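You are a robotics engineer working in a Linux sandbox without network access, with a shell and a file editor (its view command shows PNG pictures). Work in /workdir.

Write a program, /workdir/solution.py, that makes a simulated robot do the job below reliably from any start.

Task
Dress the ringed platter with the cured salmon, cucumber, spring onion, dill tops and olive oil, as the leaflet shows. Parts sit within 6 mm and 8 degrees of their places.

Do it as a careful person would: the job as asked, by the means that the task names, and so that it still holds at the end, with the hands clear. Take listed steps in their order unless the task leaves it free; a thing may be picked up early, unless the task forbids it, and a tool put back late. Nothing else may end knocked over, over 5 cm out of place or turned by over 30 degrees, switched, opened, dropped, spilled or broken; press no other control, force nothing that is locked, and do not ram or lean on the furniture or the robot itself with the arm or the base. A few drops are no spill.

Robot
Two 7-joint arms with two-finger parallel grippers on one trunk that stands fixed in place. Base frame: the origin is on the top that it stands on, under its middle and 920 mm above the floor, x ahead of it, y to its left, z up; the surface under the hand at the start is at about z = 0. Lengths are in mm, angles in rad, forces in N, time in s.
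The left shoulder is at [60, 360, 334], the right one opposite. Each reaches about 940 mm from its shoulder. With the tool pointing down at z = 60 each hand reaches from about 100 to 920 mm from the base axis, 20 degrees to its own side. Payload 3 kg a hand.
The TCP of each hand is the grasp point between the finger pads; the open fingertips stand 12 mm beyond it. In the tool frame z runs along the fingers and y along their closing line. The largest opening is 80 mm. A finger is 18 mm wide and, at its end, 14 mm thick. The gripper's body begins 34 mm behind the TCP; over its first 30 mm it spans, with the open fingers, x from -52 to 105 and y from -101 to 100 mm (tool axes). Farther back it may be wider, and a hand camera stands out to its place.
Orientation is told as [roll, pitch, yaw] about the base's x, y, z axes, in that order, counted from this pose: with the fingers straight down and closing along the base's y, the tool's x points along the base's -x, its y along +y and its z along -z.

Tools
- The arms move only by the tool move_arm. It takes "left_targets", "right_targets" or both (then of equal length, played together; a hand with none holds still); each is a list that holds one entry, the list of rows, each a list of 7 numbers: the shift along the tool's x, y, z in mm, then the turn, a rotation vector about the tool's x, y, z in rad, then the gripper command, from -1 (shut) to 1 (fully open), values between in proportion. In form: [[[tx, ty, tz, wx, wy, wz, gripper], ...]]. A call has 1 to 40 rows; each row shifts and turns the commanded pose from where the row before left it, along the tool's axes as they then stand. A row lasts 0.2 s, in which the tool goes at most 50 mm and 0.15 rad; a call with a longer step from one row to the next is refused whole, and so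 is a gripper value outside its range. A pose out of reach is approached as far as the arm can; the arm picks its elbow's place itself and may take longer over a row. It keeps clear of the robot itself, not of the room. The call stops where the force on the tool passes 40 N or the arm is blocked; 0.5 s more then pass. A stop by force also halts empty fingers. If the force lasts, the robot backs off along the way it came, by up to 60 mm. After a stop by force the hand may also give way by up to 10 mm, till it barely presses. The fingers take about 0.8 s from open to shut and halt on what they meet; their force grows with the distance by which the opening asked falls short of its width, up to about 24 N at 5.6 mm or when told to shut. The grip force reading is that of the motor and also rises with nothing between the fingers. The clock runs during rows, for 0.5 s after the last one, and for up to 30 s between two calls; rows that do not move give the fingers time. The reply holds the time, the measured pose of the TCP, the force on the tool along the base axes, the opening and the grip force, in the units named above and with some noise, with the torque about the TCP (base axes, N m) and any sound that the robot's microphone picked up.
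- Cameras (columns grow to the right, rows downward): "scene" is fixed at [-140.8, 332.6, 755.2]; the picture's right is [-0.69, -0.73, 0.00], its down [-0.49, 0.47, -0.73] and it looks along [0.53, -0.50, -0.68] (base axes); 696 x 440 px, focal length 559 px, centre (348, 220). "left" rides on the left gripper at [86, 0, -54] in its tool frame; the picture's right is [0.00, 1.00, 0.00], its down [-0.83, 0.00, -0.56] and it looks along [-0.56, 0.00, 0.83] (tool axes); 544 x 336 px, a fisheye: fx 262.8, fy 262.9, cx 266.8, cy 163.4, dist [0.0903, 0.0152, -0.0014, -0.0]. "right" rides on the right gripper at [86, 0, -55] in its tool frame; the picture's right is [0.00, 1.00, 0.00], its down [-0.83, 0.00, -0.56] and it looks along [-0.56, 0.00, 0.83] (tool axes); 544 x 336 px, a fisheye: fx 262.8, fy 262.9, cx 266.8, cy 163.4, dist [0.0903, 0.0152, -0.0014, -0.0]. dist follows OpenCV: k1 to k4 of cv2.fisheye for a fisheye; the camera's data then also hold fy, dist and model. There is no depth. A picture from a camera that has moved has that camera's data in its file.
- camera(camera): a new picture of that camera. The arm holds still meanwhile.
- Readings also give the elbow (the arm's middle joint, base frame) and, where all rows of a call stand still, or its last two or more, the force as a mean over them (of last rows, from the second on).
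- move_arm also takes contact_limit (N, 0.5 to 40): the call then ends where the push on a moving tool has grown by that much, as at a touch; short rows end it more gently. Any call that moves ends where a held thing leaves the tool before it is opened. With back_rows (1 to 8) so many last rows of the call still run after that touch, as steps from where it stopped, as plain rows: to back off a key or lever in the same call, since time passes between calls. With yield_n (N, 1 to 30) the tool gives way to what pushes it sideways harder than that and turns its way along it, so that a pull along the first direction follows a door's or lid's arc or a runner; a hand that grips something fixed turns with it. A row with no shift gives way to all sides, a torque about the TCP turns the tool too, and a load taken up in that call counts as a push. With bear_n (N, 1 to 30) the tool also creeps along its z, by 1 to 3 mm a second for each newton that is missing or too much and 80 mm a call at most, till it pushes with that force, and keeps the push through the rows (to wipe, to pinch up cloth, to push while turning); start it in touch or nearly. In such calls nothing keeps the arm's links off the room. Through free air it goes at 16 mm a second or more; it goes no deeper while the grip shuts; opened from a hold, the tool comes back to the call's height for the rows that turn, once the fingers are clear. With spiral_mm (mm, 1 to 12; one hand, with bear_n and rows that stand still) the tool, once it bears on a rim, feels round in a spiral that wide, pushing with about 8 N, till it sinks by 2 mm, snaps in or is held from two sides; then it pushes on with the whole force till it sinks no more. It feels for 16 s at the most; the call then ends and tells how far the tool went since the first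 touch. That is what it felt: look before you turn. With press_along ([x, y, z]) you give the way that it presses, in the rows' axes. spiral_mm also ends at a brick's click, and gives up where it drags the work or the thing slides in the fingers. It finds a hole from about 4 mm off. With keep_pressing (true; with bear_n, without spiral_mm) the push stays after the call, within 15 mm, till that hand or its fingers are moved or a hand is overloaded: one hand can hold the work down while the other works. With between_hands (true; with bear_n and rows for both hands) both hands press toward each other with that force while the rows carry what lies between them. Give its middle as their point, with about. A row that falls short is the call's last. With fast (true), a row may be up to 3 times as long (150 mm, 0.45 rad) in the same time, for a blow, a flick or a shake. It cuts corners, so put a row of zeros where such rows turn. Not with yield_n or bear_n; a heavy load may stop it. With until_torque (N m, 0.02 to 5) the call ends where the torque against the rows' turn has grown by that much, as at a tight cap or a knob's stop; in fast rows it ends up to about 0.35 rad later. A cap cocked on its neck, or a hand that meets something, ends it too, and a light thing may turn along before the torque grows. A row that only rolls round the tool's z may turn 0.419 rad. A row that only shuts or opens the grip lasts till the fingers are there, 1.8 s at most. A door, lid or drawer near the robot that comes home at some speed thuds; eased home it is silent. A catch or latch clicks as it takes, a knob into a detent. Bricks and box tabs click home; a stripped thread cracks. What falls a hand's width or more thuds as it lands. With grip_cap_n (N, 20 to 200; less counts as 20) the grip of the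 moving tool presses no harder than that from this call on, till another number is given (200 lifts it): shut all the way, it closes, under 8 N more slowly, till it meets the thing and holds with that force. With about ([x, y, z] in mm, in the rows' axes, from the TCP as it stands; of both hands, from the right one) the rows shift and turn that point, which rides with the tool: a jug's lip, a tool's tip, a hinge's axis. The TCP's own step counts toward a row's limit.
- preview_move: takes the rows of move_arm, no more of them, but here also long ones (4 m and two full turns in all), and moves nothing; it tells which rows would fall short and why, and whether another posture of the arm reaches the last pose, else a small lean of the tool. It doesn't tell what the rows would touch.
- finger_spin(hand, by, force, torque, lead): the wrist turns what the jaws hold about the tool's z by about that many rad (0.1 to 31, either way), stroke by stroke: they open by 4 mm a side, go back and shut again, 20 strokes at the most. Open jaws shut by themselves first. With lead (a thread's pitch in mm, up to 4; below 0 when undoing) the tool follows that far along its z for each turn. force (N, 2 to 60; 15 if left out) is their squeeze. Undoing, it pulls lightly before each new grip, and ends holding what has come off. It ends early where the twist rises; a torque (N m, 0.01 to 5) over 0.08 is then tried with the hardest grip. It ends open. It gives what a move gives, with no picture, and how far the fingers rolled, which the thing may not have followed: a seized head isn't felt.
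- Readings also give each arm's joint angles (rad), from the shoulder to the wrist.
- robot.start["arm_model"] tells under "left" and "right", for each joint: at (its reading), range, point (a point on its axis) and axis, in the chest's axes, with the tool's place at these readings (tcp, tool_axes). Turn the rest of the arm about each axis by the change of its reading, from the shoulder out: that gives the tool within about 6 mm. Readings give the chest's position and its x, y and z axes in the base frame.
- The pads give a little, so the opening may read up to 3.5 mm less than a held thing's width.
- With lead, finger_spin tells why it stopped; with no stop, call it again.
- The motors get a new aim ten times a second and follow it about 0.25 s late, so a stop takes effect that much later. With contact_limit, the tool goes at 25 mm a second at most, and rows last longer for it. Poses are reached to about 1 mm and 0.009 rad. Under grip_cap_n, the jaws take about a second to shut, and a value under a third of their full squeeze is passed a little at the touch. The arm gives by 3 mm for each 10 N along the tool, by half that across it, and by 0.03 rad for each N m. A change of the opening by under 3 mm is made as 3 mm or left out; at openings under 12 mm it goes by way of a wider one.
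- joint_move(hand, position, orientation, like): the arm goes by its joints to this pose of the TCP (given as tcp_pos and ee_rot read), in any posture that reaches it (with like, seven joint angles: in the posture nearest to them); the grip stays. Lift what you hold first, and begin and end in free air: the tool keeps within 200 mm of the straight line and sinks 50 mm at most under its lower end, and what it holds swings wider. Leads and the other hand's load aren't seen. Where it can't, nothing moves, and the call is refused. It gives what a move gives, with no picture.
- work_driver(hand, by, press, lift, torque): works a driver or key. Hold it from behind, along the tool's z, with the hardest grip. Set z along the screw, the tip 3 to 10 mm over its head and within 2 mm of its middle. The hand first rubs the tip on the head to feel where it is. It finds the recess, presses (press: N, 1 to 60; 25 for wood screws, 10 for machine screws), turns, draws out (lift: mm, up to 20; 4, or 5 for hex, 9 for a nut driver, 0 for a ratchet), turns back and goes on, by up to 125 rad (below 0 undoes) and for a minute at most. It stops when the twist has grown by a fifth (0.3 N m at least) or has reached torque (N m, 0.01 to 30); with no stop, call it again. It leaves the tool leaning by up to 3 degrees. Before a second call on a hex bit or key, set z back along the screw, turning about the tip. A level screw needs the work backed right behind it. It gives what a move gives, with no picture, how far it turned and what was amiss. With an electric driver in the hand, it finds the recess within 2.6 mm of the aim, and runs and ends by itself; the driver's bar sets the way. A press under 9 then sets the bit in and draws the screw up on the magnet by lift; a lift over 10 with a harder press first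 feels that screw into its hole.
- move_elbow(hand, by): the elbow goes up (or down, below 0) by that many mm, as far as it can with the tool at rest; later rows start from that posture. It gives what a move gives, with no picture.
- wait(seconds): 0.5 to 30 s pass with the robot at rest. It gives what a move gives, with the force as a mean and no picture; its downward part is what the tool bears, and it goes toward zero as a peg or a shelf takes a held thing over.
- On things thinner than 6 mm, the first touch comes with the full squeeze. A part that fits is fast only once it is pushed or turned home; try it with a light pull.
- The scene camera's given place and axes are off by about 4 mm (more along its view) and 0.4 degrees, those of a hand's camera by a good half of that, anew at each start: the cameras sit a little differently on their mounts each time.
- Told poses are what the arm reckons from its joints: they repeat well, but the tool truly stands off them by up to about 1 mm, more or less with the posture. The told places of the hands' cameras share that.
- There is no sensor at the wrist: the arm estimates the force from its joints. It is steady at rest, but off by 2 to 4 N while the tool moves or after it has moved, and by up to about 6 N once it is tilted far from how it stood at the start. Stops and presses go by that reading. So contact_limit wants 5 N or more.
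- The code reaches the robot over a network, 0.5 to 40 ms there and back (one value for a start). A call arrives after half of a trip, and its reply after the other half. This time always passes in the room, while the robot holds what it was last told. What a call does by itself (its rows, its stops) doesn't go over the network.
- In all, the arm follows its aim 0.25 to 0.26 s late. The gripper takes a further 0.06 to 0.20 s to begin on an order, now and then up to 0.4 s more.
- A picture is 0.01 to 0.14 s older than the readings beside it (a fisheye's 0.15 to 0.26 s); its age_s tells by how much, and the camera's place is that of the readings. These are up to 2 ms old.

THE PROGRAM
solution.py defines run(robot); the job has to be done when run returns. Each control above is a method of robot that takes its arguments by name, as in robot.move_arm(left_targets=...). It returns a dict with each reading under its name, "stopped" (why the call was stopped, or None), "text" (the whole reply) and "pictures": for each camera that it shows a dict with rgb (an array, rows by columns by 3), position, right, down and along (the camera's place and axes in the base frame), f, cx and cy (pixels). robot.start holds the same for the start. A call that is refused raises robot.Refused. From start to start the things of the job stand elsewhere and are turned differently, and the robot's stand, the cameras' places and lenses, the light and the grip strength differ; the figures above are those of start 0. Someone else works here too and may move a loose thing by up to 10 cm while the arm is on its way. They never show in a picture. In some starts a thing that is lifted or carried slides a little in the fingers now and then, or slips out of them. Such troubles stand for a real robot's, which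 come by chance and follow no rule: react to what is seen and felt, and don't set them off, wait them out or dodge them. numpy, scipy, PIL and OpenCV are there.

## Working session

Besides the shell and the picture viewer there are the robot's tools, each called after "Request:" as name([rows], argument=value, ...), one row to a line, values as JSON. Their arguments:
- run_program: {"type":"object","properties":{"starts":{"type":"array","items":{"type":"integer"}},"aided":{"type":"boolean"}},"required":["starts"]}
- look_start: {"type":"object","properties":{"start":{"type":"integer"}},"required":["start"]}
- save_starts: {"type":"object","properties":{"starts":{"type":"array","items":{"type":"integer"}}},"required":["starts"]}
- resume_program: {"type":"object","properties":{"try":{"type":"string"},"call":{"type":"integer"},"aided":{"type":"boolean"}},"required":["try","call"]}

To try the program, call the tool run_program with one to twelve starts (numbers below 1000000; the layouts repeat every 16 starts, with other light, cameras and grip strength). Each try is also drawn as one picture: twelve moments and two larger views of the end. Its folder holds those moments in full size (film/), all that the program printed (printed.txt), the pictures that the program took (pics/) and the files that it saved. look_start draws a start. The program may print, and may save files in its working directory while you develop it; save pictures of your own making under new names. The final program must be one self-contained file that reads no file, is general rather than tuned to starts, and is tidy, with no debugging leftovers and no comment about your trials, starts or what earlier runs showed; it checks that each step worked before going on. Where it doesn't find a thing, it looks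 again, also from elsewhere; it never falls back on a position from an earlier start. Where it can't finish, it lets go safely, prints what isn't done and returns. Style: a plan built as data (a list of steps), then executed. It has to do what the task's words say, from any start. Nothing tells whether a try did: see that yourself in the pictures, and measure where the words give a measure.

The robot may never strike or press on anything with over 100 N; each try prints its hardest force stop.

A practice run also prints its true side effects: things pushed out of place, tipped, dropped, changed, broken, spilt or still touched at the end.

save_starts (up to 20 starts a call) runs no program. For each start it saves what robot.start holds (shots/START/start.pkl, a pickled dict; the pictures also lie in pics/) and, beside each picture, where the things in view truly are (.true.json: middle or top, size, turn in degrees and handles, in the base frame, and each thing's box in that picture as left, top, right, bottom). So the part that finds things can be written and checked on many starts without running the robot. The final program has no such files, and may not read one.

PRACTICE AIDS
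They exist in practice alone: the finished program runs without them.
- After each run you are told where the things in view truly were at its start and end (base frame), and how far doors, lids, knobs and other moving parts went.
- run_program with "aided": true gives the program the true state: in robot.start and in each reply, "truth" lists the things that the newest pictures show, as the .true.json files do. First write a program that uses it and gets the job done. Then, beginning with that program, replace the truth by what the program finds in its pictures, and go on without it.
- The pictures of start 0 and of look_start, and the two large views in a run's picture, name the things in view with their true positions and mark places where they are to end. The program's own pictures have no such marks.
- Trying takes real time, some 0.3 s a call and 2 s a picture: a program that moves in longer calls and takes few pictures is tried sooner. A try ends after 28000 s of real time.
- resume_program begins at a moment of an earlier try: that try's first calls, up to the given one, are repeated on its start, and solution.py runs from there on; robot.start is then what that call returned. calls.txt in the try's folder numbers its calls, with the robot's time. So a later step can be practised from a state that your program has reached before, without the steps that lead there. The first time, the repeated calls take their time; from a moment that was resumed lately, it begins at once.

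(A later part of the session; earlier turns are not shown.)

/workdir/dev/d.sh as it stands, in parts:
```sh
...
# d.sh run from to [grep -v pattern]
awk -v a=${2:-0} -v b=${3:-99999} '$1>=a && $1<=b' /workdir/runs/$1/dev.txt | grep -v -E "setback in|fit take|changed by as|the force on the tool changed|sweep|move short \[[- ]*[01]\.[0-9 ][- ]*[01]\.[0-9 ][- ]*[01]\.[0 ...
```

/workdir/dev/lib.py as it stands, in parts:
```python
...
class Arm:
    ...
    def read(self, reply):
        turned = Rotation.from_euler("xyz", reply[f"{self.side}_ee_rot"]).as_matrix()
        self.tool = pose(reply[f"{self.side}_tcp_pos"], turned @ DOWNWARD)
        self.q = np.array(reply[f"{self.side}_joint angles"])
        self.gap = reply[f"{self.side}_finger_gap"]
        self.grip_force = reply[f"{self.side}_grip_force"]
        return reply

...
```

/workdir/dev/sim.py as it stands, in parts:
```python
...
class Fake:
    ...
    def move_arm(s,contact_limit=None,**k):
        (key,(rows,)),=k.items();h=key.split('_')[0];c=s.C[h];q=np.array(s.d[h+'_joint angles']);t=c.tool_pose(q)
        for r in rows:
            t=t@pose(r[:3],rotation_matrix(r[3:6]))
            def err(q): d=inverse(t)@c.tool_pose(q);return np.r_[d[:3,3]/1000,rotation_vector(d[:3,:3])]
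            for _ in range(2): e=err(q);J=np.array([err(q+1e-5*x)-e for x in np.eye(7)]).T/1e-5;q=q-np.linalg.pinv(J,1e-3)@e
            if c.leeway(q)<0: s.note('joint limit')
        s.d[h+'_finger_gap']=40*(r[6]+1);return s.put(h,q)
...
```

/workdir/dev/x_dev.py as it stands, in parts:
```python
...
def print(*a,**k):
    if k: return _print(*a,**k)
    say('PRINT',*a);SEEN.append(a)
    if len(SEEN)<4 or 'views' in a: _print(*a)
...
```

Request:
run_program(starts=[247,249,251,230,233,224,228,244,246,213,209,255], aided=true)

```text
start 247: the program ran to its end; ended at 1773 s after 1302 calls; force stops 0; side effects: none; picture: runs/068_start247/film.png
truly, at the start (base frame, mm): ringed platter middle [350.0, -120.0, 7.0], turned -90.0 degrees; cucumber cup middle [212.0, 159.0, 21.0], turned -90.0 degrees; salmon roll middle [425.0, -298.0, 14.0], turned 92.0 degrees; dill top middle [506.0, 168.0, 41.0], turned -94.0 degrees; cucumber ribbon curl middle [341.0, 154.0, 14.0], turned -17.0 degrees; spring onion brush middle [506.0, 140.0, 37.0], turned -93.0 degrees; cucumber cup middle [212.0, 95.0, 21.0], turned -65.0 degrees; salmon roll middle [498.0, -376.0, 15.0], turned 55.0 degrees; dill top middle [434.0, 158.0, 6.0], turned 5.0 degrees; cucumber ribbon curl middle [418.0, 63.0, 14.0], turned -52.0 degrees; spring onion brush middle [503.0, 76.0, 37.0], turned -93.0 degrees; cucumber cup middle [187.0, -82.0, 13.0], turned -96.0 degrees; salmon roll middle [502.0, -220.0, 15.0], turned -72.0 degrees; dill top middle [598.0, 103.0, 6.0], turned -131.0 degrees; cucumber ribbon curl middle [175.0, -183.0, 14.0], turned 128.0 degrees; spring onion brush middle [499.0, 12.0, 37.0], turned -93.0 degrees
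truly, at the end (base frame, mm): ringed platter middle [350.0, -120.0, 7.0], turned -90.0 degrees; cucumber cup middle [318.0, -179.0, 22.0], turned -129.0 degrees; salmon roll middle [319.0, -65.0, 33.0], turned 92.0 degrees; dill top middle [316.0, -68.0, 54.0], turned -107.0 degrees; cucumber ribbon curl middle [383.0, -178.0, 23.0], turned -104.0 degrees; spring onion brush middle [383.0, -179.0, 41.0], turned 30.0 degrees; cucumber cup middle [319.0, -63.0, 22.0], turned -94.0 degrees; salmon roll middle [316.0, -178.0, 33.0], turned 67.0 degrees; dill top middle [412.0, -119.0, 54.0], turned -177.0 degrees; cucumber ribbon curl middle [384.0, -62.0, 23.0], turned -12.0 degrees; spring onion brush middle [282.0, -121.0, 41.0], turned -82.0 degrees; cucumber cup middle [419.0, -120.0, 22.0], turned -107.0 degrees; salmon roll middle [417.0, -121.0, 33.0], turned -58.0 degrees; dill top middle [312.0, -174.0, 54.0], turned 160.0 degrees; cucumber ribbon curl middle [283.0, -120.0, 23.0], turned -43.0 degrees; spring onion brush middle [383.0, -63.0, 41.0], turned -93.0 degrees
228 views 1989 s

start 249: the program ran to its end; ended at 1770 s after 1295 calls; force stops 0; side effects: none; picture: runs/068_start249/film.png
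truly, at the start (base frame, mm): ringed platter middle [350.0, -220.0, 7.0], turned -90.0 degrees; cucumber cup middle [212.0, 59.0, 21.0], turned -90.0 degrees; salmon roll middle [510.0, -367.0, 15.0], turned -37.0 degrees; dill top middle [598.0, 102.0, 6.0], turned 103.0 degrees; cucumber ribbon curl middle [389.0, -32.0, 14.0], turned 86.0 degrees; spring onion brush middle [495.0, 38.0, 37.0], turned -90.0 degrees; cucumber cup middle [176.0, -227.0, 13.0], turned -109.0 degrees; salmon roll middle [191.0, -299.0, 15.0], turned -73.0 degrees; dill top middle [466.0, 70.0, 22.0], turned 31.0 degrees; cucumber ribbon curl middle [313.0, -13.0, 19.0], turned 60.0 degrees; spring onion brush middle [495.0, -26.0, 37.0], turned -90.0 degrees; cucumber cup middle [212.0, -69.0, 21.0], turned -40.0 degrees; salmon roll middle [277.0, -538.0, 14.0], turned -179.0 degrees; dill top middle [596.0, 14.0, 6.0], turned -180.0 degrees; cucumber ribbon curl middle [516.0, -184.0, 14.0], turned 109.0 degrees; spring onion brush middle [495.0, -90.0, 37.0], turned -90.0 degrees
truly, at the end (base frame, mm): ringed platter middle [350.0, -220.0, 7.0], turned -90.0 degrees; cucumber cup middle [317.0, -280.0, 22.0], turned 8.0 degrees; salmon roll middle [420.0, -220.0, 33.0], turned -16.0 degrees; dill top middle [311.0, -280.0, 54.0], turned -160.0 degrees; cucumber ribbon curl middle [384.0, -161.0, 23.0], turned 125.0 degrees; spring onion brush middle [383.0, -278.0, 41.0], turned -111.0 degrees; cucumber cup middle [421.0, -220.0, 22.0], turned 78.0 degrees; salmon roll middle [316.0, -163.0, 33.0], turned -64.0 degrees; dill top middle [417.0, -216.0, 54.0], turned 162.0 degrees; cucumber ribbon curl middle [283.0, -221.0, 23.0], turned 58.0 degrees; spring onion brush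 middle [284.0, -221.0, 41.0], turned 40.0 degrees; cucumber cup middle [317.0, -162.0, 22.0], turned -84.0 degrees; salmon roll middle [316.0, -282.0, 33.0], turned -147.0 degrees; dill top middle [313.0, -166.0, 54.0], turned -130.0 degrees; cucumber ribbon curl middle [383.0, -278.0, 23.0], turned 134.0 degrees; spring onion brush middle [385.0, -161.0, 41.0], turned -95.0 degrees
the dill top on ring 5: the left hand cannot set its part down as it holds it
255 views 1985 s

start 251: the program ran to its end; ended at 1658 s after 1246 calls; force stops 0; side effects: none; picture: runs/068_start251/film.png
truly, at the start (base frame, mm): ringed platter middle [350.0, -220.0, 7.0], turned -90.0 degrees; cucumber cup middle [196.0, 31.0, 21.0], turned -169.0 degrees; salmon roll middle [350.0, -542.0, 14.0], turned 3.0 degrees; dill top middle [573.0, 15.0, 6.0], turned 115.0 degrees; cucumber ribbon curl middle [353.0, 33.0, 14.0], turned -81.0 degrees; spring onion brush middle [495.0, 38.0, 37.0], turned -90.0 degrees; cucumber cup middle [276.0, 9.0, 21.0], turned 79.0 degrees; salmon roll middle [171.0, -457.0, 15.0], turned 14.0 degrees; dill top middle [440.0, -62.0, 6.0], turned 118.0 degrees; cucumber ribbon curl middle [200.0, -157.0, 14.0], turned 91.0 degrees; spring onion brush middle [495.0, -26.0, 37.0], turned -90.0 degrees; cucumber cup middle [362.0, -41.0, 13.0], turned 128.0 degrees; salmon roll middle [462.0, -452.0, 15.0], turned -171.0 degrees; dill top middle [423.0, 42.0, 6.0], turned 20.0 degrees; cucumber ribbon curl middle [273.0, -69.0, 22.0], turned 50.0 degrees; spring onion brush middle [495.0, -90.0, 37.0], turned -90.0 degrees
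truly, at the end (base frame, mm): ringed platter middle [350.0, -220.0, 7.0], turned -90.0 degrees; cucumber cup middle [319.0, -279.0, 22.0], turned -104.0 degrees; salmon roll middle [319.0, -279.0, 33.0], turned 99.0 degrees; dill top middle [315.0, -279.0, 54.0], turned -166.0 degrees; cucumber ribbon curl middle [385.0, -279.0, 23.0], turned -109.0 degrees; spring onion brush middle [386.0, -278.0, 41.0], turned -116.0 degrees; cucumber cup middle [318.0, -160.0, 22.0], turned 72.0 degrees; salmon roll middle [320.0, -162.0, 33.0], turned 126.0 degrees; dill top middle [418.0, -224.0, 54.0], turned -131.0 degrees; cucumber ribbon curl middle [284.0, -222.0, 23.0], turned 117.0 degrees; spring onion brush middle [285.0, -223.0, 41.0], turned 48.0 degrees; cucumber cup middle [421.0, -220.0, 22.0], turned 118.0 degrees; salmon roll middle [422.0, -221.0, 33.0], turned -135.0 degrees; dill top middle [317.0, -165.0, 54.0], turned -122.0 degrees; cucumber ribbon curl middle [384.0, -162.0, 23.0], turned -1.0 degrees; spring onion brush middle [386.0, -163.0, 41.0], turned -104.0 degrees
the olive oil dish on the middle ring: the olive oil dish is not where it was
the cucumber cup on ring 1: it has slipped out of the fingers
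243 views 1901 s

start 230: the program ran to its end; ended at 1676 s after 1253 calls; force stops 0; side effects: none; picture: runs/068_start230/film.png
truly, at the start (base frame, mm): ringed platter middle [350.0, -320.0, 7.0], turned -90.0 degrees; cucumber cup middle [193.0, -296.0, 13.0], turned -80.0 degrees; salmon roll middle [304.0, -565.0, 23.0], turned 128.0 degrees; dill top middle [425.0, -144.0, 6.0], turned -48.0 degrees; cucumber ribbon curl middle [357.0, -138.0, 14.0], turned -79.0 degrees; spring onion brush middle [509.0, -48.0, 37.0], turned -89.0 degrees; cucumber cup middle [173.0, -83.0, 19.0], turned 103.0 degrees; salmon roll middle [186.0, -406.0, 15.0], turned -117.0 degrees; dill top middle [433.0, -51.0, 6.0], turned 95.0 degrees; cucumber ribbon curl middle [342.0, -58.0, 14.0], turned 106.0 degrees; spring onion brush middle [510.0, -112.0, 37.0], turned -89.0 degrees; cucumber cup middle [174.0, -162.0, 20.0], turned -74.0 degrees; salmon roll middle [495.0, -596.0, 15.0], turned -75.0 degrees; dill top middle [527.0, -269.0, 6.0], turned 154.0 degrees; cucumber ribbon curl middle [273.0, -169.0, 22.0], turned 50.0 degrees; spring onion brush middle [511.0, -176.0, 37.0], turned -89.0 degrees
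truly, at the end (base frame, mm): ringed platter middle [350.0, -320.0, 7.0], turned -90.0 degrees; cucumber cup middle [318.0, -378.0, 22.0], turned -128.0 degrees; salmon roll middle [316.0, -264.0, 33.0], turned 0.0 degrees; dill top middle [311.0, -265.0, 54.0], turned -141.0 degrees; cucumber ribbon curl middle [385.0, -262.0, 23.0], turned -109.0 degrees; spring onion brush middle [387.0, -379.0, 41.0], turned -118.0 degrees; cucumber cup middle [317.0, -263.0, 22.0], turned 93.0 degrees; salmon roll middle [419.0, -319.0, 33.0], turned -49.0 degrees; dill top middle [314.0, -374.0, 54.0], turned 159.0 degrees; cucumber ribbon curl middle [386.0, -379.0, 23.0], turned 72.0 degrees; spring onion brush middle [283.0, -322.0, 41.0], turned -135.0 degrees; cucumber cup middle [419.0, -320.0, 22.0], turned -64.0 degrees; salmon roll middle [317.0, -377.0, 33.0], turned 168.0 degrees; dill top middle [414.0, -321.0, 54.0], turned -131.0 degrees; cucumber ribbon curl middle [282.0, -321.0, 23.0], turned 71.0 degrees; spring onion brush middle [384.0, -262.0, 41.0], turned -104.0 degrees
the cucumber cup on ring 1: the right arm refused a move: it found no way there; nothing moved
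the cucumber cup on ring 5: the right arm refused a move: it found no way there; nothing moved
the cucumber cup on ring 5: the right arm refused a move: it found no way there; nothing moved
234 views 1934 s

start 233: the program ran to its end; ended at 1692 s after 1302 calls; force stops 0; side effects: none; picture: runs/068_start233/film.png
truly, at the start (base frame, mm): ringed platter middle [350.0, -220.0, 7.0], turned -90.0 degrees; cucumber cup middle [212.0, 59.0, 21.0], turned -90.0 degrees; salmon roll middle [510.0, -367.0, 15.0], turned -37.0 degrees; dill top middle [598.0, 102.0, 6.0], turned 103.0 degrees; cucumber ribbon curl middle [389.0, -32.0, 14.0], turned 86.0 degrees; spring onion brush middle [495.0, 38.0, 37.0], turned -90.0 degrees; cucumber cup middle [176.0, -227.0, 13.0], turned -109.0 degrees; salmon roll middle [191.0, -299.0, 15.0], turned -73.0 degrees; dill top middle [466.0, 70.0, 22.0], turned 31.0 degrees; cucumber ribbon curl middle [313.0, -13.0, 19.0], turned 60.0 degrees; spring onion brush middle [495.0, -26.0, 37.0], turned -90.0 degrees; cucumber cup middle [212.0, -69.0, 21.0], turned -40.0 degrees; salmon roll middle [277.0, -538.0, 14.0], turned -179.0 degrees; dill top middle [596.0, 14.0, 6.0], turned -180.0 degrees; cucumber ribbon curl middle [516.0, -184.0, 14.0], turned 109.0 degrees; spring onion brush middle [495.0, -90.0, 37.0], turned -90.0 degrees
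truly, at the end (base frame, mm): ringed platter middle [350.0, -220.0, 7.0], turned -90.0 degrees; cucumber cup middle [318.0, -279.0, 22.0], turned 10.0 degrees; salmon roll middle [419.0, -221.0, 33.0], turned -18.0 degrees; dill top middle [311.0, -279.0, 53.0], turned -159.0 degrees; cucumber ribbon curl middle [384.0, -161.0, 23.0], turned 56.0 degrees; spring onion brush middle [384.0, -279.0, 41.0], turned -115.0 degrees; cucumber cup middle [420.0, -220.0, 22.0], turned 81.0 degrees; salmon roll middle [317.0, -280.0, 33.0], turned -65.0 degrees; dill top middle [315.0, -156.0, 54.0], turned 154.0 degrees; cucumber ribbon curl middle [282.0, -221.0, 23.0], turned 62.0 degrees; spring onion brush middle [283.0, -221.0, 41.0], turned 56.0 degrees; cucumber cup middle [316.0, -158.0, 22.0], turned -30.0 degrees; salmon roll middle [316.0, -155.0, 33.0], turned 53.0 degrees; dill top middle [414.0, -221.0, 54.0], turned -150.0 degrees; cucumber ribbon curl middle [383.0, -279.0, 23.0], turned 132.0 degrees; spring onion brush middle [385.0, -162.0, 41.0], turned -102.0 degrees
the salmon roll on ring 3: the fingers met something on their way to the salmon roll
the salmon roll on ring 5: the fingers met something on their way to the salmon roll
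230 views 1928 s

start 224: the program ran to its end; ended at 1738 s after 1319 calls; force stops 0; side effects: none; picture: runs/068_start224/film.png
truly, at the start (base frame, mm): ringed platter middle [350.0, -220.0, 7.0], turned -90.0 degrees; cucumber cup middle [212.0, 59.0, 21.0], turned -90.0 degrees; salmon roll middle [254.0, -463.0, 23.0], turned -114.0 degrees; dill top middle [574.0, 72.0, 6.0], turned 127.0 degrees; cucumber ribbon curl middle [411.0, 10.0, 14.0], turned 14.0 degrees; spring onion brush middle [495.0, 38.0, 37.0], turned -90.0 degrees; cucumber cup middle [322.0, -66.0, 17.0], turned -176.0 degrees; salmon roll middle [186.0, -335.0, 14.0], turned 8.0 degrees; dill top middle [501.0, -139.0, 6.0], turned 79.0 degrees; cucumber ribbon curl middle [193.0, -112.0, 19.0], turned 158.0 degrees; spring onion brush middle [495.0, -26.0, 37.0], turned -90.0 degrees; cucumber cup middle [181.0, -247.0, 13.0], turned 95.0 degrees; salmon roll middle [469.0, -391.0, 15.0], turned 18.0 degrees; dill top middle [493.0, -328.0, 6.0], turned 35.0 degrees; cucumber ribbon curl middle [345.0, -1.0, 14.0], turned 5.0 degrees; spring onion brush middle [495.0, -90.0, 37.0], turned -90.0 degrees
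truly, at the end (base frame, mm): ringed platter middle [350.0, -220.0, 7.0], turned -90.0 degrees; cucumber cup middle [318.0, -279.0, 22.0], turned 35.0 degrees; salmon roll middle [317.0, -279.0, 33.0], turned -52.0 degrees; dill top middle [312.0, -277.0, 54.0], turned -160.0 degrees; cucumber ribbon curl middle [383.0, -279.0, 23.0], turned -8.0 degrees; spring onion brush middle [384.0, -280.0, 41.0], turned -106.0 degrees; cucumber cup middle [421.0, -220.0, 22.0], turned 108.0 degrees; salmon roll middle [317.0, -164.0, 33.0], turned -179.0 degrees; dill top middle [416.0, -222.0, 54.0], turned -140.0 degrees; cucumber ribbon curl middle [283.0, -220.0, 23.0], turned -109.0 degrees; spring onion brush middle [282.0, -220.0, 41.0], turned 89.0 degrees; cucumber cup middle [317.0, -163.0, 22.0], turned -162.0 degrees; salmon roll middle [420.0, -220.0, 33.0], turned 49.0 degrees; dill top middle [312.0, -166.0, 54.0], turned -130.0 degrees; cucumber ribbon curl middle [385.0, -161.0, 23.0], turned -24.0 degrees; spring onion brush middle [385.0, -161.0, 41.0], turned -104.0 degrees
the salmon roll on ring 1: it has slipped out of the fingers
247 views 1938 s

start 228: the program ran to its end; ended at 1691 s after 1260 calls; force stops 0; side effects: none; picture: runs/068_start228/film.png
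truly, at the start (base frame, mm): ringed platter middle [350.0, -120.0, 7.0], turned -90.0 degrees; cucumber cup middle [212.0, 159.0, 21.0], turned -90.0 degrees; salmon roll middle [172.0, -257.0, 15.0], turned -176.0 degrees; dill top middle [630.0, 136.0, 6.0], turned -85.0 degrees; cucumber ribbon curl middle [379.0, 67.0, 14.0], turned -179.0 degrees; spring onion brush middle [495.0, 138.0, 37.0], turned -90.0 degrees; cucumber cup middle [212.0, 95.0, 21.0], turned -65.0 degrees; salmon roll middle [184.0, -403.0, 15.0], turned 93.0 degrees; dill top middle [518.0, -60.0, 6.0], turned 107.0 degrees; cucumber ribbon curl middle [189.0, -140.0, 14.0], turned -68.0 degrees; spring onion brush middle [495.0, 74.0, 37.0], turned -90.0 degrees; cucumber cup middle [183.0, 3.0, 21.0], turned -160.0 degrees; salmon roll middle [271.0, -439.0, 15.0], turned 116.0 degrees; dill top middle [442.0, 192.0, 6.0], turned -34.0 degrees; cucumber ribbon curl middle [311.0, 50.0, 20.0], turned -58.0 degrees; spring onion brush middle [495.0, 10.0, 37.0], turned -90.0 degrees
truly, at the end (base frame, mm): ringed platter middle [350.0, -120.0, 7.0], turned -90.0 degrees; salmon roll middle [420.0, -121.0, 33.0], turned -4.0 degrees; dill top middle [311.0, -181.0, 54.0], turned -150.0 degrees; cucumber ribbon curl middle [383.0, -179.0, 23.0], turned 154.0 degrees; spring onion brush middle [383.0, -180.0, 41.0], turned -115.0 degrees; cucumber cup middle [420.0, -120.0, 22.0], turned -111.0 degrees; dill top middle [416.0, -123.0, 54.0], turned -140.0 degrees; cucumber ribbon curl middle [281.0, -121.0, 23.0], turned 142.0 degrees; cucumber cup middle [317.0, -179.0, 22.0], turned 93.0 degrees; salmon roll middle [317.0, -181.0, 33.0], turned -151.0 degrees; olive oil dish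 middle [350.0, -120.0, 23.0], turned -97.0 degrees; bottle cap middle [394.0, 653.0, 201.0], turned -65.0 degrees; red lid middle [362.0, 715.0, 99.0], turned -100.0 degrees; tonic bottle middle [394.0, 653.0, 103.0], turned -65.0 degrees; salt jar middle [362.0, 715.0, 52.0], turned -100.0 degrees; tall glass middle [230.0, 535.0, 75.0], turned -90.0 degrees
the cucumber curl on ring 2: the cucumber curl is not where it was
247 views 1913 s

start 244: the program ran to its end; ended at 1845 s after 1310 calls; force stops 0; side effects: none; picture: runs/068_start244/film.png
truly, at the start (base frame, mm): ringed platter middle [350.0, -120.0, 7.0], turned -90.0 degrees; cucumber cup middle [212.0, 159.0, 21.0], turned -90.0 degrees; salmon roll middle [172.0, -257.0, 15.0], turned -176.0 degrees; dill top middle [630.0, 136.0, 6.0], turned -85.0 degrees; cucumber ribbon curl middle [379.0, 67.0, 14.0], turned -179.0 degrees; spring onion brush middle [495.0, 138.0, 37.0], turned -90.0 degrees; cucumber cup middle [212.0, 95.0, 21.0], turned -65.0 degrees; salmon roll middle [184.0, -403.0, 15.0], turned 93.0 degrees; dill top middle [518.0, -60.0, 6.0], turned 107.0 degrees; cucumber ribbon curl middle [189.0, -140.0, 14.0], turned -68.0 degrees; spring onion brush middle [495.0, 74.0, 37.0], turned -90.0 degrees; cucumber cup middle [183.0, 3.0, 21.0], turned -160.0 degrees; salmon roll middle [271.0, -439.0, 15.0], turned 116.0 degrees; dill top middle [442.0, 192.0, 6.0], turned -34.0 degrees; cucumber ribbon curl middle [311.0, 50.0, 20.0], turned -58.0 degrees; spring onion brush middle [495.0, 10.0, 37.0], turned -90.0 degrees
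truly, at the end (base frame, mm): ringed platter middle [350.0, -120.0, 7.0], turned -90.0 degrees; cucumber cup middle [419.0, -121.0, 22.0], turned -130.0 degrees; salmon roll middle [317.0, -181.0, 33.0], turned 77.0 degrees; dill top middle [313.0, -181.0, 54.0], turned -150.0 degrees; cucumber ribbon curl middle [384.0, -62.0, 23.0], turned 171.0 degrees; spring onion brush middle [384.0, -178.0, 41.0], turned -114.0 degrees; cucumber cup middle [317.0, -60.0, 22.0], turned -77.0 degrees; salmon roll middle [316.0, -61.0, 33.0], turned -176.0 degrees; dill top middle [415.0, -123.0, 54.0], turned -141.0 degrees; cucumber ribbon curl middle [282.0, -119.0, 23.0], turned -25.0 degrees; spring onion brush middle [281.0, -119.0, 41.0], turned -90.0 degrees; cucumber cup middle [319.0, -179.0, 22.0], turned -176.0 degrees; salmon roll middle [419.0, -122.0, 33.0], turned -74.0 degrees; dill top middle [311.0, -62.0, 54.0], turned -142.0 degrees; cucumber ribbon curl middle [383.0, -178.0, 23.0], turned 132.0 degrees; spring onion brush middle [385.0, -60.0, 41.0], turned -82.0 degrees
the cucumber cup on ring 1: the cucumber cup is not where it was
the salmon roll on ring 1: the fingers met something on their way to the salmon roll
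the salmon roll on ring 5: the fingers met something on their way to the salmon roll
257 views 2051 s

start 246: the program ran to its end; ended at 1648 s after 1213 calls; force stops 0; side effects: none; picture: runs/068_start246/film.png
truly, at the start (base frame, mm): ringed platter middle [350.0, -320.0, 7.0], turned -90.0 degrees; cucumber cup middle [193.0, -296.0, 13.0], turned -80.0 degrees; salmon roll middle [304.0, -565.0, 23.0], turned 128.0 degrees; dill top middle [425.0, -144.0, 6.0], turned -48.0 degrees; cucumber ribbon curl middle [357.0, -138.0, 14.0], turned -79.0 degrees; spring onion brush middle [509.0, -48.0, 37.0], turned -89.0 degrees; cucumber cup middle [173.0, -83.0, 19.0], turned 103.0 degrees; salmon roll middle [186.0, -406.0, 15.0], turned -117.0 degrees; dill top middle [433.0, -51.0, 6.0], turned 95.0 degrees; cucumber ribbon curl middle [342.0, -58.0, 14.0], turned 106.0 degrees; spring onion brush middle [510.0, -112.0, 37.0], turned -89.0 degrees; cucumber cup middle [174.0, -162.0, 20.0], turned -74.0 degrees; salmon roll middle [495.0, -596.0, 15.0], turned -75.0 degrees; dill top middle [527.0, -269.0, 6.0], turned 154.0 degrees; cucumber ribbon curl middle [273.0, -169.0, 22.0], turned 50.0 degrees; spring onion brush middle [511.0, -176.0, 37.0], turned -89.0 degrees
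truly, at the end (base frame, mm): ringed platter middle [350.0, -320.0, 7.0], turned -90.0 degrees; cucumber cup middle [318.0, -379.0, 22.0], turned 174.0 degrees; salmon roll middle [317.0, -261.0, 33.0], turned 31.0 degrees; dill top middle [312.0, -262.0, 54.0], turned -150.0 degrees; cucumber ribbon curl middle [384.0, -262.0, 23.0], turned -120.0 degrees; spring onion brush middle [384.0, -378.0, 41.0], turned -123.0 degrees; cucumber cup middle [319.0, -261.0, 22.0], turned -73.0 degrees; salmon roll middle [419.0, -321.0, 33.0], turned -50.0 degrees; dill top middle [312.0, -378.0, 54.0], turned -160.0 degrees; cucumber ribbon curl middle [384.0, -378.0, 23.0], turned 88.0 degrees; spring onion brush middle [282.0, -321.0, 41.0], turned 87.0 degrees; cucumber cup middle [420.0, -320.0, 22.0], turned -64.0 degrees; salmon roll middle [317.0, -379.0, 33.0], turned -167.0 degrees; dill top middle [414.0, -321.0, 54.0], turned -150.0 degrees; cucumber ribbon curl middle [283.0, -320.0, 23.0], turned 65.0 degrees; spring onion brush middle [384.0, -261.0, 41.0], turned -105.0 degrees
the cucumber cup on ring 1: the fingers met something on their way to the cucumber cup
225 views 1859 s

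start 213: the program ran to its end; ended at 1451 s after 1084 calls; force stops 0; side effects: none; picture: runs/068_start213/film.png
truly, at the start (base frame, mm): ringed platter middle [350.0, -120.0, 7.0], turned -90.0 degrees; cucumber cup middle [363.0, 144.0, 13.0], turned 175.0 degrees; salmon roll middle [179.0, -99.0, 15.0], turned 8.0 degrees; dill top middle [428.0, 150.0, 6.0], turned -105.0 degrees; cucumber ribbon curl middle [409.0, 71.0, 14.0], turned 41.0 degrees; spring onion brush middle [495.0, 138.0, 37.0], turned -90.0 degrees; cucumber cup middle [191.0, 129.0, 21.0], turned 127.0 degrees; salmon roll middle [176.0, -186.0, 15.0], turned -40.0 degrees; dill top middle [591.0, 118.0, 6.0], turned 120.0 degrees; cucumber ribbon curl middle [273.0, 95.0, 22.0], turned -20.0 degrees; spring onion brush middle [495.0, 74.0, 37.0], turned -90.0 degrees; cucumber cup middle [212.0, 31.0, 21.0], turned -40.0 degrees; salmon roll middle [514.0, -208.0, 15.0], turned 169.0 degrees; dill top middle [443.0, -309.0, 6.0], turned -94.0 degrees; cucumber ribbon curl middle [273.0, 31.0, 22.0], turned 50.0 degrees; spring onion brush middle [495.0, 10.0, 37.0], turned -90.0 degrees
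truly, at the end (base frame, mm): ringed platter middle [350.0, -120.0, 7.0], turned -90.0 degrees; cucumber cup middle [319.0, -61.0, 22.0], turned -147.0 degrees; salmon roll middle [318.0, -63.0, 33.0], turned 47.0 degrees; dill top middle [314.0, -64.0, 54.0], turned -140.0 degrees; cucumber ribbon curl middle [383.0, -61.0, 23.0], turned 103.0 degrees; spring onion brush middle [384.0, -179.0, 41.0], turned -89.0 degrees; cucumber cup middle [319.0, -180.0, 22.0], turned 88.0 degrees; salmon roll middle [318.0, -179.0, 33.0], turned -14.0 degrees; dill top middle [316.0, -173.0, 54.0], turned 150.0 degrees; cucumber ribbon curl middle [283.0, -120.0, 23.0], turned -97.0 degrees; spring onion brush middle [282.0, -119.0, 41.0], turned -105.0 degrees; cucumber cup middle [420.0, -120.0, 22.0], turned -81.0 degrees; salmon roll middle [419.0, -121.0, 33.0], turned -169.0 degrees; dill top middle [414.0, -118.0, 54.0], turned -180.0 degrees; cucumber ribbon curl middle [384.0, -178.0, 23.0], turned 39.0 degrees; spring onion brush middle [384.0, -61.0, 41.0], turned -73.0 degrees
the cucumber curl on ring 4: the cucumber curl is not where it was
216 views 1664 s

start 209: the program ran to its end; ended at 2115 s after 1519 calls; force stops 1, the hardest at 40 N; side effects: none; picture: runs/068_start209/film.png
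truly, at the start (base frame, mm): ringed platter middle [350.0, -120.0, 7.0], turned -90.0 degrees; cucumber cup middle [175.0, -95.0, 13.0], turned -100.0 degrees; salmon roll middle [248.0, -438.0, 15.0], turned 76.0 degrees; dill top middle [548.0, 189.0, 6.0], turned 168.0 degrees; cucumber ribbon curl middle [273.0, 159.0, 22.0], turned -90.0 degrees; spring onion brush middle [495.0, 138.0, 37.0], turned -90.0 degrees; cucumber cup middle [190.0, 149.0, 21.0], turned -101.0 degrees; salmon roll middle [203.0, -200.0, 15.0], turned -179.0 degrees; dill top middle [393.0, 139.0, 6.0], turned 6.0 degrees; cucumber ribbon curl middle [337.0, 94.0, 14.0], turned -174.0 degrees; spring onion brush middle [495.0, 74.0, 37.0], turned -90.0 degrees; cucumber cup middle [420.0, 41.0, 13.0], turned -56.0 degrees; salmon roll middle [242.0, -323.0, 23.0], turned -83.0 degrees; dill top middle [512.0, -203.0, 6.0], turned -102.0 degrees; cucumber ribbon curl middle [378.0, -281.0, 22.0], turned 80.0 degrees; spring onion brush middle [495.0, 10.0, 37.0], turned -90.0 degrees
truly, at the end (base frame, mm): ringed platter middle [350.0, -120.0, 7.0], turned -90.0 degrees; cucumber cup middle [318.0, -60.0, 22.0], turned -173.0 degrees; salmon roll middle [318.0, -180.0, 33.0], turned 174.0 degrees; dill top middle [315.0, -63.0, 54.0], turned -149.0 degrees; cucumber ribbon curl middle [385.0, -178.0, 23.0], turned -146.0 degrees; spring onion brush middle [385.0, -178.0, 41.0], turned -115.0 degrees; cucumber cup middle [319.0, -178.0, 22.0], turned -144.0 degrees; salmon roll middle [418.0, -124.0, 33.0], turned -157.0 degrees; dill top middle [413.0, -124.0, 54.0], turned -150.0 degrees; cucumber ribbon curl middle [384.0, -60.0, 23.0], turned -132.0 degrees; spring onion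 brush middle [282.0, -118.0, 41.0], turned -85.0 degrees; cucumber cup middle [419.0, -122.0, 22.0], turned -65.0 degrees; salmon roll middle [318.0, -61.0, 33.0], turned -24.0 degrees; dill top middle [313.0, -179.0, 54.0], turned -160.0 degrees; cucumber ribbon curl middle [282.0, -119.0, 23.0], turned 64.0 degrees; spring onion brush middle [385.0, -60.0, 41.0], turned -99.0 degrees
the dill top on ring 1: it has slipped out of the fingers
the dill top on ring 1: it does not sit in its place
the dill top on ring 1: the fingers met something on their way to the dill top
294 views 2285 s

start 255: the program ran to its end; ended at 1442 s after 1090 calls; force stops 0; side effects: none; picture: runs/068_start255/film.png
truly, at the start (base frame, mm): ringed platter middle [350.0, -120.0, 7.0], turned -90.0 degrees; cucumber cup middle [212.0, 159.0, 21.0], turned -90.0 degrees; salmon roll middle [489.0, -283.0, 15.0], turned -1.0 degrees; dill top middle [593.0, 116.0, 6.0], turned 75.0 degrees; cucumber ribbon curl middle [280.0, 130.0, 22.0], turned -177.0 degrees; spring onion brush middle [498.0, 138.0, 37.0], turned -89.0 degrees; cucumber cup middle [386.0, 153.0, 13.0], turned 90.0 degrees; salmon roll middle [260.0, -343.0, 23.0], turned -169.0 degrees; dill top middle [397.0, 70.0, 6.0], turned 69.0 degrees; cucumber ribbon curl middle [180.0, -173.0, 14.0], turned 61.0 degrees; spring onion brush middle [499.0, 74.0, 37.0], turned -89.0 degrees; cucumber cup middle [187.0, 45.0, 21.0], turned 44.0 degrees; salmon roll middle [444.0, -300.0, 15.0], turned 175.0 degrees; dill top middle [525.0, -221.0, 6.0], turned -118.0 degrees; cucumber ribbon curl middle [312.0, 47.0, 20.0], turned -11.0 degrees; spring onion brush middle [501.0, 10.0, 37.0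], turned -89.0 degrees
truly, at the end (base frame, mm): ringed platter middle [350.0, -120.0, 7.0], turned -90.0 degrees; cucumber cup middle [319.0, -179.0, 22.0], turned -120.0 degrees; salmon roll middle [421.0, -121.0, 33.0], turned 47.0 degrees; dill top middle [314.0, -175.0, 54.0], turned 160.0 degrees; cucumber ribbon curl middle [384.0, -179.0, 23.0], turned 161.0 degrees; spring onion brush middle [385.0, -178.0, 41.0], turned -92.0 degrees; cucumber cup middle [421.0, -120.0, 22.0], turned 69.0 degrees; salmon roll middle [318.0, -179.0, 33.0], turned 73.0 degrees; dill top middle [316.0, -64.0, 54.0], turned -111.0 degrees; cucumber ribbon curl middle [282.0, -120.0, 23.0], turned 127.0 degrees; spring onion brush middle [281.0, -118.0, 41.0], turned -107.0 degrees; cucumber cup middle [319.0, -59.0, 22.0], turned -60.0 degrees; salmon roll middle [320.0, -61.0, 33.0], turned -135.0 degrees; dill top middle [417.0, -124.0, 54.0], turned -120.0 degrees; cucumber ribbon curl middle [386.0, -62.0, 23.0], turned 10.0 degrees; spring onion brush middle [386.0, -61.0, 41.0], turned -83.0 degrees
213 views 1654 s
```

```bash
cd /workdir/dev; python3 s5.py 068 | sed -E 's/v[0-9]+://g' | tr -d '\n' | sed 's/068_start/\n/g' ; echo; for d in ../runs/068*; do grep -H "PRINT the" $d/dev.txt | sed -E 's/.*start([0-9]+).dev.txt: *[0-9]+ /\1 /; s/PRINT the //' | cut -c1-110; done
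```

```text
209   #1 S24,-54 31/3 <slipped> =>s T0 dir 110 spin [] o24,-114 3/4 S31,-48 24/3 =>s T0 dir 170 spin []! o32,-102 <met some> S37,-42 30/5 =>T4 m0.0   #3 S30,-48 30/4 =>T1 m0.0   #5 <no hand> o41,-114 4/2 S23,-54 28/3 <slipped> =>s T0 dir 110 spin [] o8,86 30/2 S36,-42 30/3 =>T2 m0.0
213   #1 S24,-54 30/2 =>T4 m0.0   #3 S36,-42 30/4 =>T6 m9.1 o9,6 31/2 =>T3 m0.0   #5 S36,-42 30/4 =>T3 m0.0
224   #1 o-0,-76 27/5 S36,-42 30/6 =>T4 m0.0   #3 o-0,-78 30/2 S41,-36 30/3 =>T6 m9.1 o-4,6 30/4 =>T3 m0.0   #5 S36,-42 30/4 =>T5 m0.0
228   #1 o-0,-77 28/5 S36,-42 30/2 29/4 =>T2 m0.0   #3 o0,76 28/3 S42,-36 30/4 =>T1 m0.0   #5 o-24,-96 33/3 S35,-42 31/2 =>T4 m0.0
230   #1 o24,97 26/3 S25,-54 30/3 =>T2 m0.0   #3 S30,-48 30/6 =>T5 m9.1 o-17,-12 30/5 =>T4 m0.0   #5 S24,-54 30/3 =>T2 m0.0
233   #1 S30,-48 30/4 =>T2 m0.0   #3 o16,-95 25/2 24/2 24/2 S36,-42 25/4 =>T2 m9.1 o8,12 27/4 =>T9 m0.0   #5 S36,-42 31/2 30/2 =>T6 m0.0
244   #1 o-0,-78 29/3 S35,-42 30/2 =>T1 m0.0   #3 o-8,68 28/3 S42,-36 30/5 =>T2 m0.0   #5 o-24,-98 33/2 S36,-42 30/4 =>T1 m0.0
246   #1 o24,97 26/6 S36,-42 30/3 =>T1 m0.0   #3 o0,77 28/5 S37,-42 30/5 =>T3 m0.0   #5 S30,-48 31/3 =>T2 m0.0
247   #1 o0,74 32/1 32/2 S35,-42 31/2 =>T7 m9.1 o11,6 31/2 30/2 =>T7 m9.1 o6,-6 31/3 =>T5 m0.0   #3 S-9,-6 30/2 30/2 =>T1 m0.0   #5 S24,-54 31/2 31/2 =>T8 m9.1 o-4,6 30/1 30/2 =>T5 m0.0
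249   #1 o8,-102 26/3 S24,-54 26/3 =>T4 m0.0   #3 S35,-42 30/3 =>T3 m0.0   #5 S30,-48 30/5 <cannot set> S30,-48 30/3 =>T3 m0.0
251   #1 o-0,-74 26/3 S23,-54 30/6 =>T3 m0.0   #3 o0,77 32/3 S47,-30 30/6 =>T3 m0.0   #5 S42,-36 30/2 =>T2 m0.0
255   #1 S24,-54 30/3 =>T3 m0.0   #3 S30,-48 30/6 =>T2 m0.0   #5 o-16,-88 26/3 S30,-48 30/2 =>T3 m0.0
209 v171 dill top on ring 1: it has slipped out of the fingers
209 v199 dill top on ring 1: it does not sit in its place
209 v212 dill top on ring 1: the fingers met something on their way to the dill top
209 v250 dill top on ring 5: no hand can take the dill top where it is
209 v263 dill top on ring 5: it has slipped out of the fingers
213 v76 cucumber curl on ring 4: the cucumber curl is not where it was
224 v99 salmon roll on ring 1: it has slipped out of the fingers
228 v88 cucumber curl on ring 2: the cucumber curl is not where it was
230 v35 cucumber cup on ring 1: the right arm refused a move: it found no way there; nothing moved
230 v61 cucumber cup on ring 5: the right arm refused a move: it found no way there; nothing moved
230 v64 cucumber cup on ring 5: the right arm refused a move: it found no way there; nothing moved
230 v68 cucumber cup on ring 5: the fingers met something on their way to the cucumber cup
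233 v106 salmon roll on ring 3: the fingers met something on their way to the salmon roll
233 v126 salmon roll on ring 5: the fingers met something on their way to the salmon roll
244 v36 cucumber cup on ring 1: the cucumber cup is not where it was
244 v122 salmon roll on ring 1: the fingers met something on their way to the salmon roll
244 v146 salmon roll on ring 5: the fingers met something on their way to the salmon roll
246 v36 cucumber cup on ring 1: the fingers met something on their way to the cucumber cup
249 v236 dill top on ring 5: the left hand cannot set its part down as it holds it
251 v26 olive oil dish on the middle ring: the olive oil dish is not where it was
251 v44 cucumber cup on ring 1: it has slipped out of the fingers
```

```bash
cd /workdir/dev; for x in 233:106 233:126 244:122 244:146 246:36 230:68 209:212; do echo "-- $x"; grep -E " v(${x#*:}|$((${x#*:}-1))) " ../runs/068_start${x%:*}/dev.txt | grep -v "setback\|==" | sed -E 's/ +/ /g' | cut -c1-130; done; for r in 060 061 064 065 066 067 068; do echo $r $(cat ../runs/${r}_*/dev.txt | grep -c "PRINT.*met something") $(cat ../runs/${r}_*/dev.txt | grep -c "STOP move_arm.*changed"); done
```

```text
-- 233:106
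 656 v105 inspect roll [ 192.4 -298.1 15. ] t0 | err [1.4 0.9 0. ] T0 n 16
 656 v105 plan right Seat cost 4.2 lean -12 axis -12 h 34 off 4 w 28.0
 665 v106 fit grip moved [ 0.3 -0.3 -0. ] 0 deg a0.84 roll [ 192.6 -298.4 15. ] t0 | err [1.6 0.6 0. ] T0
 668 v106 move short [-0.5 0.4 35.1] F 0.0
 670 v106 move short [-0.5 0.4 64.1] F 0.2
 671 v106 PRINT the salmon roll on ring 3: the fingers met something on their way to the salmon roll
-- 233:126
 813 v125 inspect roll [ 192.3 -298.2 15. ] t0 | err [1.3 0.8 0. ] T0 n 16
 813 v125 plan right Seat cost 4.1 lean -12 axis -12 h 34 off 4 w 28.0
 822 v126 fit grip moved [0. 0.2 0. ] 0 deg a0.87 roll [ 192.3 -298. 15. ] t0 | err [1.3 1. 0. ] T0
 825 v126 STOP move_arm row 6 (right hand): the force on the tool changed by as much as 
 828 v126 move short [ 0.9 -0.2 -0.4] F 0.1
 829 v126 move short [ 3.4 4. 25.7] F 0.0
 832 v126 move short [-0.3 0.7 -0.4] F 0.1
 832 v126 PRINT the salmon roll on ring 5: the fingers met something on their way to the salmon roll
-- 244:122
 720 v121 inspect roll [ 172.2 -258.1 15. ] t0 | err [ 0.2 -1.1 0. ] T0 n 16
 720 v121 plan right Seat cost 4.4 lean -12 axis -12 h 34 off 4 w 28.0
 730 v122 fit grip moved [0.1 0.5 0. ] 0 deg a0.90 roll [ 172.2 -257.6 15. ] t0 | err [ 0.2 -0.6 0. ] T0
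 737 v122 move short [0.5 0.5 2.2] F 0.1
 741 v122 move short [ 0.1 0.2 -0.8] F 0.0
 741 v122 PRINT the salmon roll on ring 1: the fingers met something on their way to the salmon roll
-- 244:146
 941 v145 inspect roll [ 172. -258.2 15. ] t0 | err [ 0. -1.2 0. ] T0 n 16
 941 v145 plan right Seat cost 4.1 lean -12 axis -12 h 34 off 4 w 28.0
 950 v146 fit grip moved [-0.2 0.6 0. ] 0 deg a0.91 roll [ 171.8 -257.6 15. ] t0 | err [-0.2 -0.6 0. ] T0
 958 v146 move short [0.7 0.9 5.1] F 0.1
 962 v146 move short [-0.1 0.9 0.4] F 0.1
 962 v146 PRINT the salmon roll on ring 5: the fingers met something on their way to the salmon roll
-- 246:36
 214 v35 inspect cup [ 191.9 -296.1 13. ] t0 | err [-1.1 -0.1 0. ] T0 n 16
 214 v35 plan right Seat cost 1.4 lean -12 axis -12 h 24 off 0 w 46.0
 225 v36 fit grip moved [0.6 0.4 0. ] 0 deg a0.89 cup [ 192.6 -295.6 13. ] t0 | err [-0.4 0.4 0. ] T0
 232 v36 move short [1. 0.4 6.4] F 0.0
 236 v36 move short [ 0.8 0.4 -0.3] F 0.0
 236 v36 PRINT the cucumber cup on ring 1: the fingers met something on their way to the cucumber cup
-- 230:68
 453 v67 inspect cup [ 128.5 -238.3 13. ] t0 | err [-0.5 -0.3 0. ] T0 n 16
 453 v67 plan right Seat cost 2.8 lean 42 axis 42 h 24 off 0 w 46.0
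 463 v68 fit grip moved [-0.2 -0. 0. ] 0 deg a0.93 cup [ 128.3 -238.3 13. ] t0 | err [-0.7 -0.3 0. ] T0
 471 v68 move short [3.3 1.2 3.4] F 0.1
 476 v68 move short [ 0.1 0.1 -0.9] F 0.1
 476 v68 PRINT the cucumber cup on ring 5: the fingers met something on their way to the cucumber cup
-- 209:212
 1383 v211 inspect top [387.4 -83. 46.6] t134 | err [-2.6 -2. 1.6] T134 n 16
 1383 v211 plan right StopoverFalse cost 10.8 lean 32 axis -102 h 36 off 9 w 4.0
 1410 v212 fit grip moved [ 5. 1.8 -0. ] 0 deg a0.26 top [392.4 -81.2 46.6] t134 | err [ 2.4 -0.2 1.6] T134
 1414 v212 move short [-0.1 -0.6 -0.9] F 0.1
 1416 v212 STOP move_arm row 8 (right hand): the force on the tool changed by as much as 
 1418 v212 STOP move_arm row 2 (right hand): the force on the tool changed by as much as 
 1418 v212 move short [0.4 0.1 4.7] F 0.0
 1422 v212 PRINT the dill top on ring 1: the fingers met something on their way to the dill top
060 0 30
061 1 28
064 1 59
065 0 24
066 0 30
067 16 79
068 7 34
```

```bash
cd /workdir/dev; cat > t113.py <<'E'
import glob,re
rows=[]
for f in sorted(glob.glob('/workdir/runs/0[56]*/dev.txt')):
    run=f.split('/')[-2]
    if run[:3]<'059': continue
    for blk in open(f).read().split('== ')[1:]:
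        if not blk.startswith('the dill'): continue
        A=re.findall(r'after d T(\d+) .*? m(\S+) .*spin \[(-?\d+)',blk)
        if not A: continue
        head=blk[:blk.index('after d')]
        plans=re.findall(r'plan \w+ (\w+) .*?axis (\S+) h (\d+)',head)
        insp=re.findall(r'inspect +top .*?T(\d+)',head)
        rel=re.findall(r'release \w+ side \S+ gap (\S+) stem y (\S+)',head)
        ml=re.findall(r'fit measure_load moved .*?\] (\d+) deg',head)
        rows.append((run[:3]+run[9:],int(A[0][2]),insp[-1:],plans[-1:],rel[-1],ml[:1],[(int(a),m[0],int(s)) for a,m,s in A]))
print(len(rows))
for r in sorted(rows,key=lambda r:r[1]):
    if abs(r[1])>25 or float(r[4][0])<28: print(*r)
import numpy as np
g=np.array([float(r[4][0]) for r in rows if abs(r[1])<=25]);print(np.percentile(g,[1,5,25,50,75,99]))
n=[r for r in rows if abs(r[1])<=25]
print(len(n),'normal; first T',np.bincount([r[6][0][0] for r in n]),'final T',np.bincount([r[6][-1][0] for r in n]))
print([(r[0],r[6]) for r in n if r[6][-1][0]>=8])
E
python3 t113.py
```

```text
129
067249 -123 ['78'] [('Seat', '-54', '61')] ('29.7', '0.3') ['3'] [(6, '9', -123), (5, '9', -123), (6, '9', -120), (8, '0', -114)]
068233 -60 ['78'] [('Seat', '-42', '61')] ('24.4', '-0.6') ['21'] [(2, '9', -60), (9, '0', -64)]
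068249 -60 ['78'] [('Seat', '-54', '61')] ('25.9', '-0.7') ['10'] [(4, '0', -60)]
067251 67 ['77'] [('Seat', '-36', '58')] ('27.3', '-3.6') ['2'] [(9, '9', 67), (1, '9', 71), (6, '0', 75)]
067249 153 ['80'] [('Seat', '-42', '64')] ('28.3', '-2.2') ['2'] [(8, '9', 153), (9, '9', 152), (7, '9', 144), (8, '0', 145)]
[28.746 29.145 29.8   30.    30.4   30.6  ]
124 normal; first T [ 0 20 37 27 17  8  7  4  4] final T [ 0 12 25 21 13  5  5  3 18 22]
[('061205', [(5, '0', -1), (5, '1', 0), (6, '1', 6), (7, '8', 8), (7, '1', 9), (8, '1', 9)]), ('061205', [(3, '2', -1), (9, '3', 10), (9, '5', 15), (9, '3', 11), (9, '8', 17), (9, '1', 18), (8, '5', 17)]), ('061207', [(2, '0', 0), (9, '6', 6), (8, '3', 8), (9, '8', 17), (9, '9', 19), (9, '8', 20), (9, '8', 19)]), ('061207', [(2, '0', -1), (9, '1', -3), (7, '1', -2), (8, '1', 5), (8, '1', 12), (8, '9', 15)]), ('061207', [(2, '0', -2), (9, '6', 0), (9, '7', 3), (9, '6', 4), (9, '5', 4), (9, '1', 5), (8, '7', 4)]), ('061209', [(7, '6', -1), (9, '6', 1), (8, '4', 5), (9, '9', 6), (8, '6', 7), (9, '7', 8), (8, '4', 12), (9, '7', 20), (8, '5', 21)]), ('061209', [(4, '0', -1), (9, '6', -1), (8, '1', 1), (8, '1', 4), (8, '1', 7), (8, '1', 8)]), ('061209', [(4, '0', 0), (9, '3', 0), (8, '3', 4), (9, '4', 12), (9, '6', 17), (8, '1', 18), (7, '6', 20), (9, '5', 26), (9, '6', 27)]), ('061211', [(2, '0', 0), (9, '8', 0), (9, '8', 5), (8, '8', 9), (8, '8', 16), (9, '1', 21)]), ('061211', [(2, '0', 0), (8, '1', -4), (8, '1', -2), (7, '9', 4), (7, '1', 8), (8, '1', 9)]), ('061211', [(1, '0', 4), (9, '3', 9), (9, '9', 15), (9, '1', 18), (9, '1', 20), (9, '1', 20)]), ('061213', [(2, '0', -1), (8, '6', -13), (9, '0', -13), (8, '1', -23), (8, '1', -22), (9, '1', -18), (9, '1', -14)]), ('061213', [(4, '0', 0), (9, '8', 1), (9, '6', 3), (9, '2', 14), (9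, '9', 19), (8, '6', 18), (9, '3', 14), (9, '6', 18)]), ('061214', [(2, '2', -1), (9, '1', 8), (9, '9', 13), (8, '9', 17), (8, '1', 20), (8, '1', 23)]), ('061214', [(1, '0', 0), (9, '5', 8), (9, '1', 14), (9, '1', 18), (9, '1', 20), (8, '1', 22)]), ('061214', [(3, '0', 0), (9, '9', -1), (9, '9', 2), (9, '8', 3), (8, '1', 4), (9, '1', 4)]), ('061216', [(5, '5', -1), (8, '1', 14), (9, '9', 16), (8, '7', 19), (8, '7', 18), (9, '6', 17)]), ('061216', [(3, '0', -1), (9, '8', 0), (9, '5', 8), (9, '2', 8), (8, '8', 9), (9, '1', 9), (9, '1', 9)]), ('061216', [(1, '0', -1), (9, '4', 1), (8, '5', 5), (9, '6', -1), (9, '1', 2), (9, '1', 5), (8, '8', 5)]), ('061218', [(1, '1', -1), (9, '7', 4), (8, '5', 5), (9, '9', 10), (8, '1', 19), (9, '8', 20), (9, '8', 19)]), ('061218', [(3, '0', -1), (9, '1', -1), (9, '1', 1), (8, '1', 3), (8, '1', 5), (9, '1', 5)]), ('061218', [(1, '0', -1), (9, '4', -2), (9, '3', 3), (9, '3', 7), (9, '3', 6), (9, '1', 6), (8, '1', 8), (9, '1', 10)]), ('062205', [(3, '4', 0), (9, '1', -6), (8, '1', -6), (8, '1', -6), (8, '1', -6), (9, '9', -6)]), ('062205', [(1, '1', -1), (5, '1', 0), (9, '1', -4), (9, '1', -5), (8, '1', -7), (9, '1', -9)]), ('062205', [(1, '2', 0), (7, '4', -4), (9, '1', -5), (7, '8', -4), (8, '1', -2), (9, '1', -5)]), ('062207', [(2, '4', -1), (8, '1', -17), (8, '7', -12), (9, '9', -3), (8, '7', -5), (8, '8', -4)]), ('062207', [(7, '1', -2), (8, '9', -4), (8, '6', -8), (9, '1', -23), (6, '2', -23), (9, '4', -55), (9, '8', -61)]), ('062209', [(4, '6', -1), (9, '1', -4), (7, '8', -5), (7, '7', -5), (8, '7', -6), (8, '7', -7)]), ('062209', [(5, '6', -1), (7, '1', -5), (8, '8', -7), (8, '1', -7), (8, '1', -10), (8, '1', -11)]), ('062209', [(6, '6', -1), (9, '7', 10), (7, '9', 5), (8, '9', 4), (9, '5', -1), (8, '1', -6), (9, '1', -5)]), ('062211',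 [(3, '4', -1), (9, '1', -9), (9, '1', 1), (9, '1', 3), (9, '1', 9), (9, '1', 12)]), ('062211', [(3, '3', -1), (4, '1', -3), (5, '9', -2), (5, '1', -3), (6, '1', -3), (8, '1', -3)]), ('062211', [(4, '5', 5), (9, '8', -19), (6, '1', -10), (8, '1', -10), (9, '9', -10), (9, '1', -10)]), ('062213', [(2, '2', -1), (9, '2', -6), (8, '1', -3), (9, '1', 2), (9, '1', 6), (9, '1', 8)]), ('062214', [(2, '5', 0), (7, '1', -3), (8, '1', -6), (9, '1', -4), (8, '1', -6), (8, '1', -8)]), ('062214', [(3, '7', 0), (9, '7', 6), (9, '1', 5), (9, '1', 8), (9, '9', 13)]), ('062214', [(8, '1', 0), (8, '1', 4), (9, '1', 8), (9, '1', 15), (8, '1', 9)]), ('063214', [(3, '2', -1), (7, '6', 3), (1, '2', 0), (7, '6', 5), (3, '4', -1), (9, '7', 7), (3, '3', -1), (7, '5', 4), (3, '4', 1), (9, '8', 1), (2, '2', 1), (9, '7', 3), (4, '5', 0), (9, '6', 1), (5, '3', 2), (7, '5', 1), (3, '2', 0), (9, '5', -2), (5, '4', 5), (9, '7', 5), (4, '5', -1), (9, '8', 1), (8, '5', 0)]), ('065208', [(4, '1', -1), (5, '3', 6), (8, '8', 6), (5, '3', 6), (9, '8', -4), (8, '6', -5), (4, '8', -2), (9, '7', 1), (6, '7', 16), (7, '8', 20), (6, '6', 18), (9, '5', 22), (8, '5', 21), (9, '6', 25), (8, '5', 27), (9, '5', 23)]), ('067249', [(8, '0', -1)])]
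```

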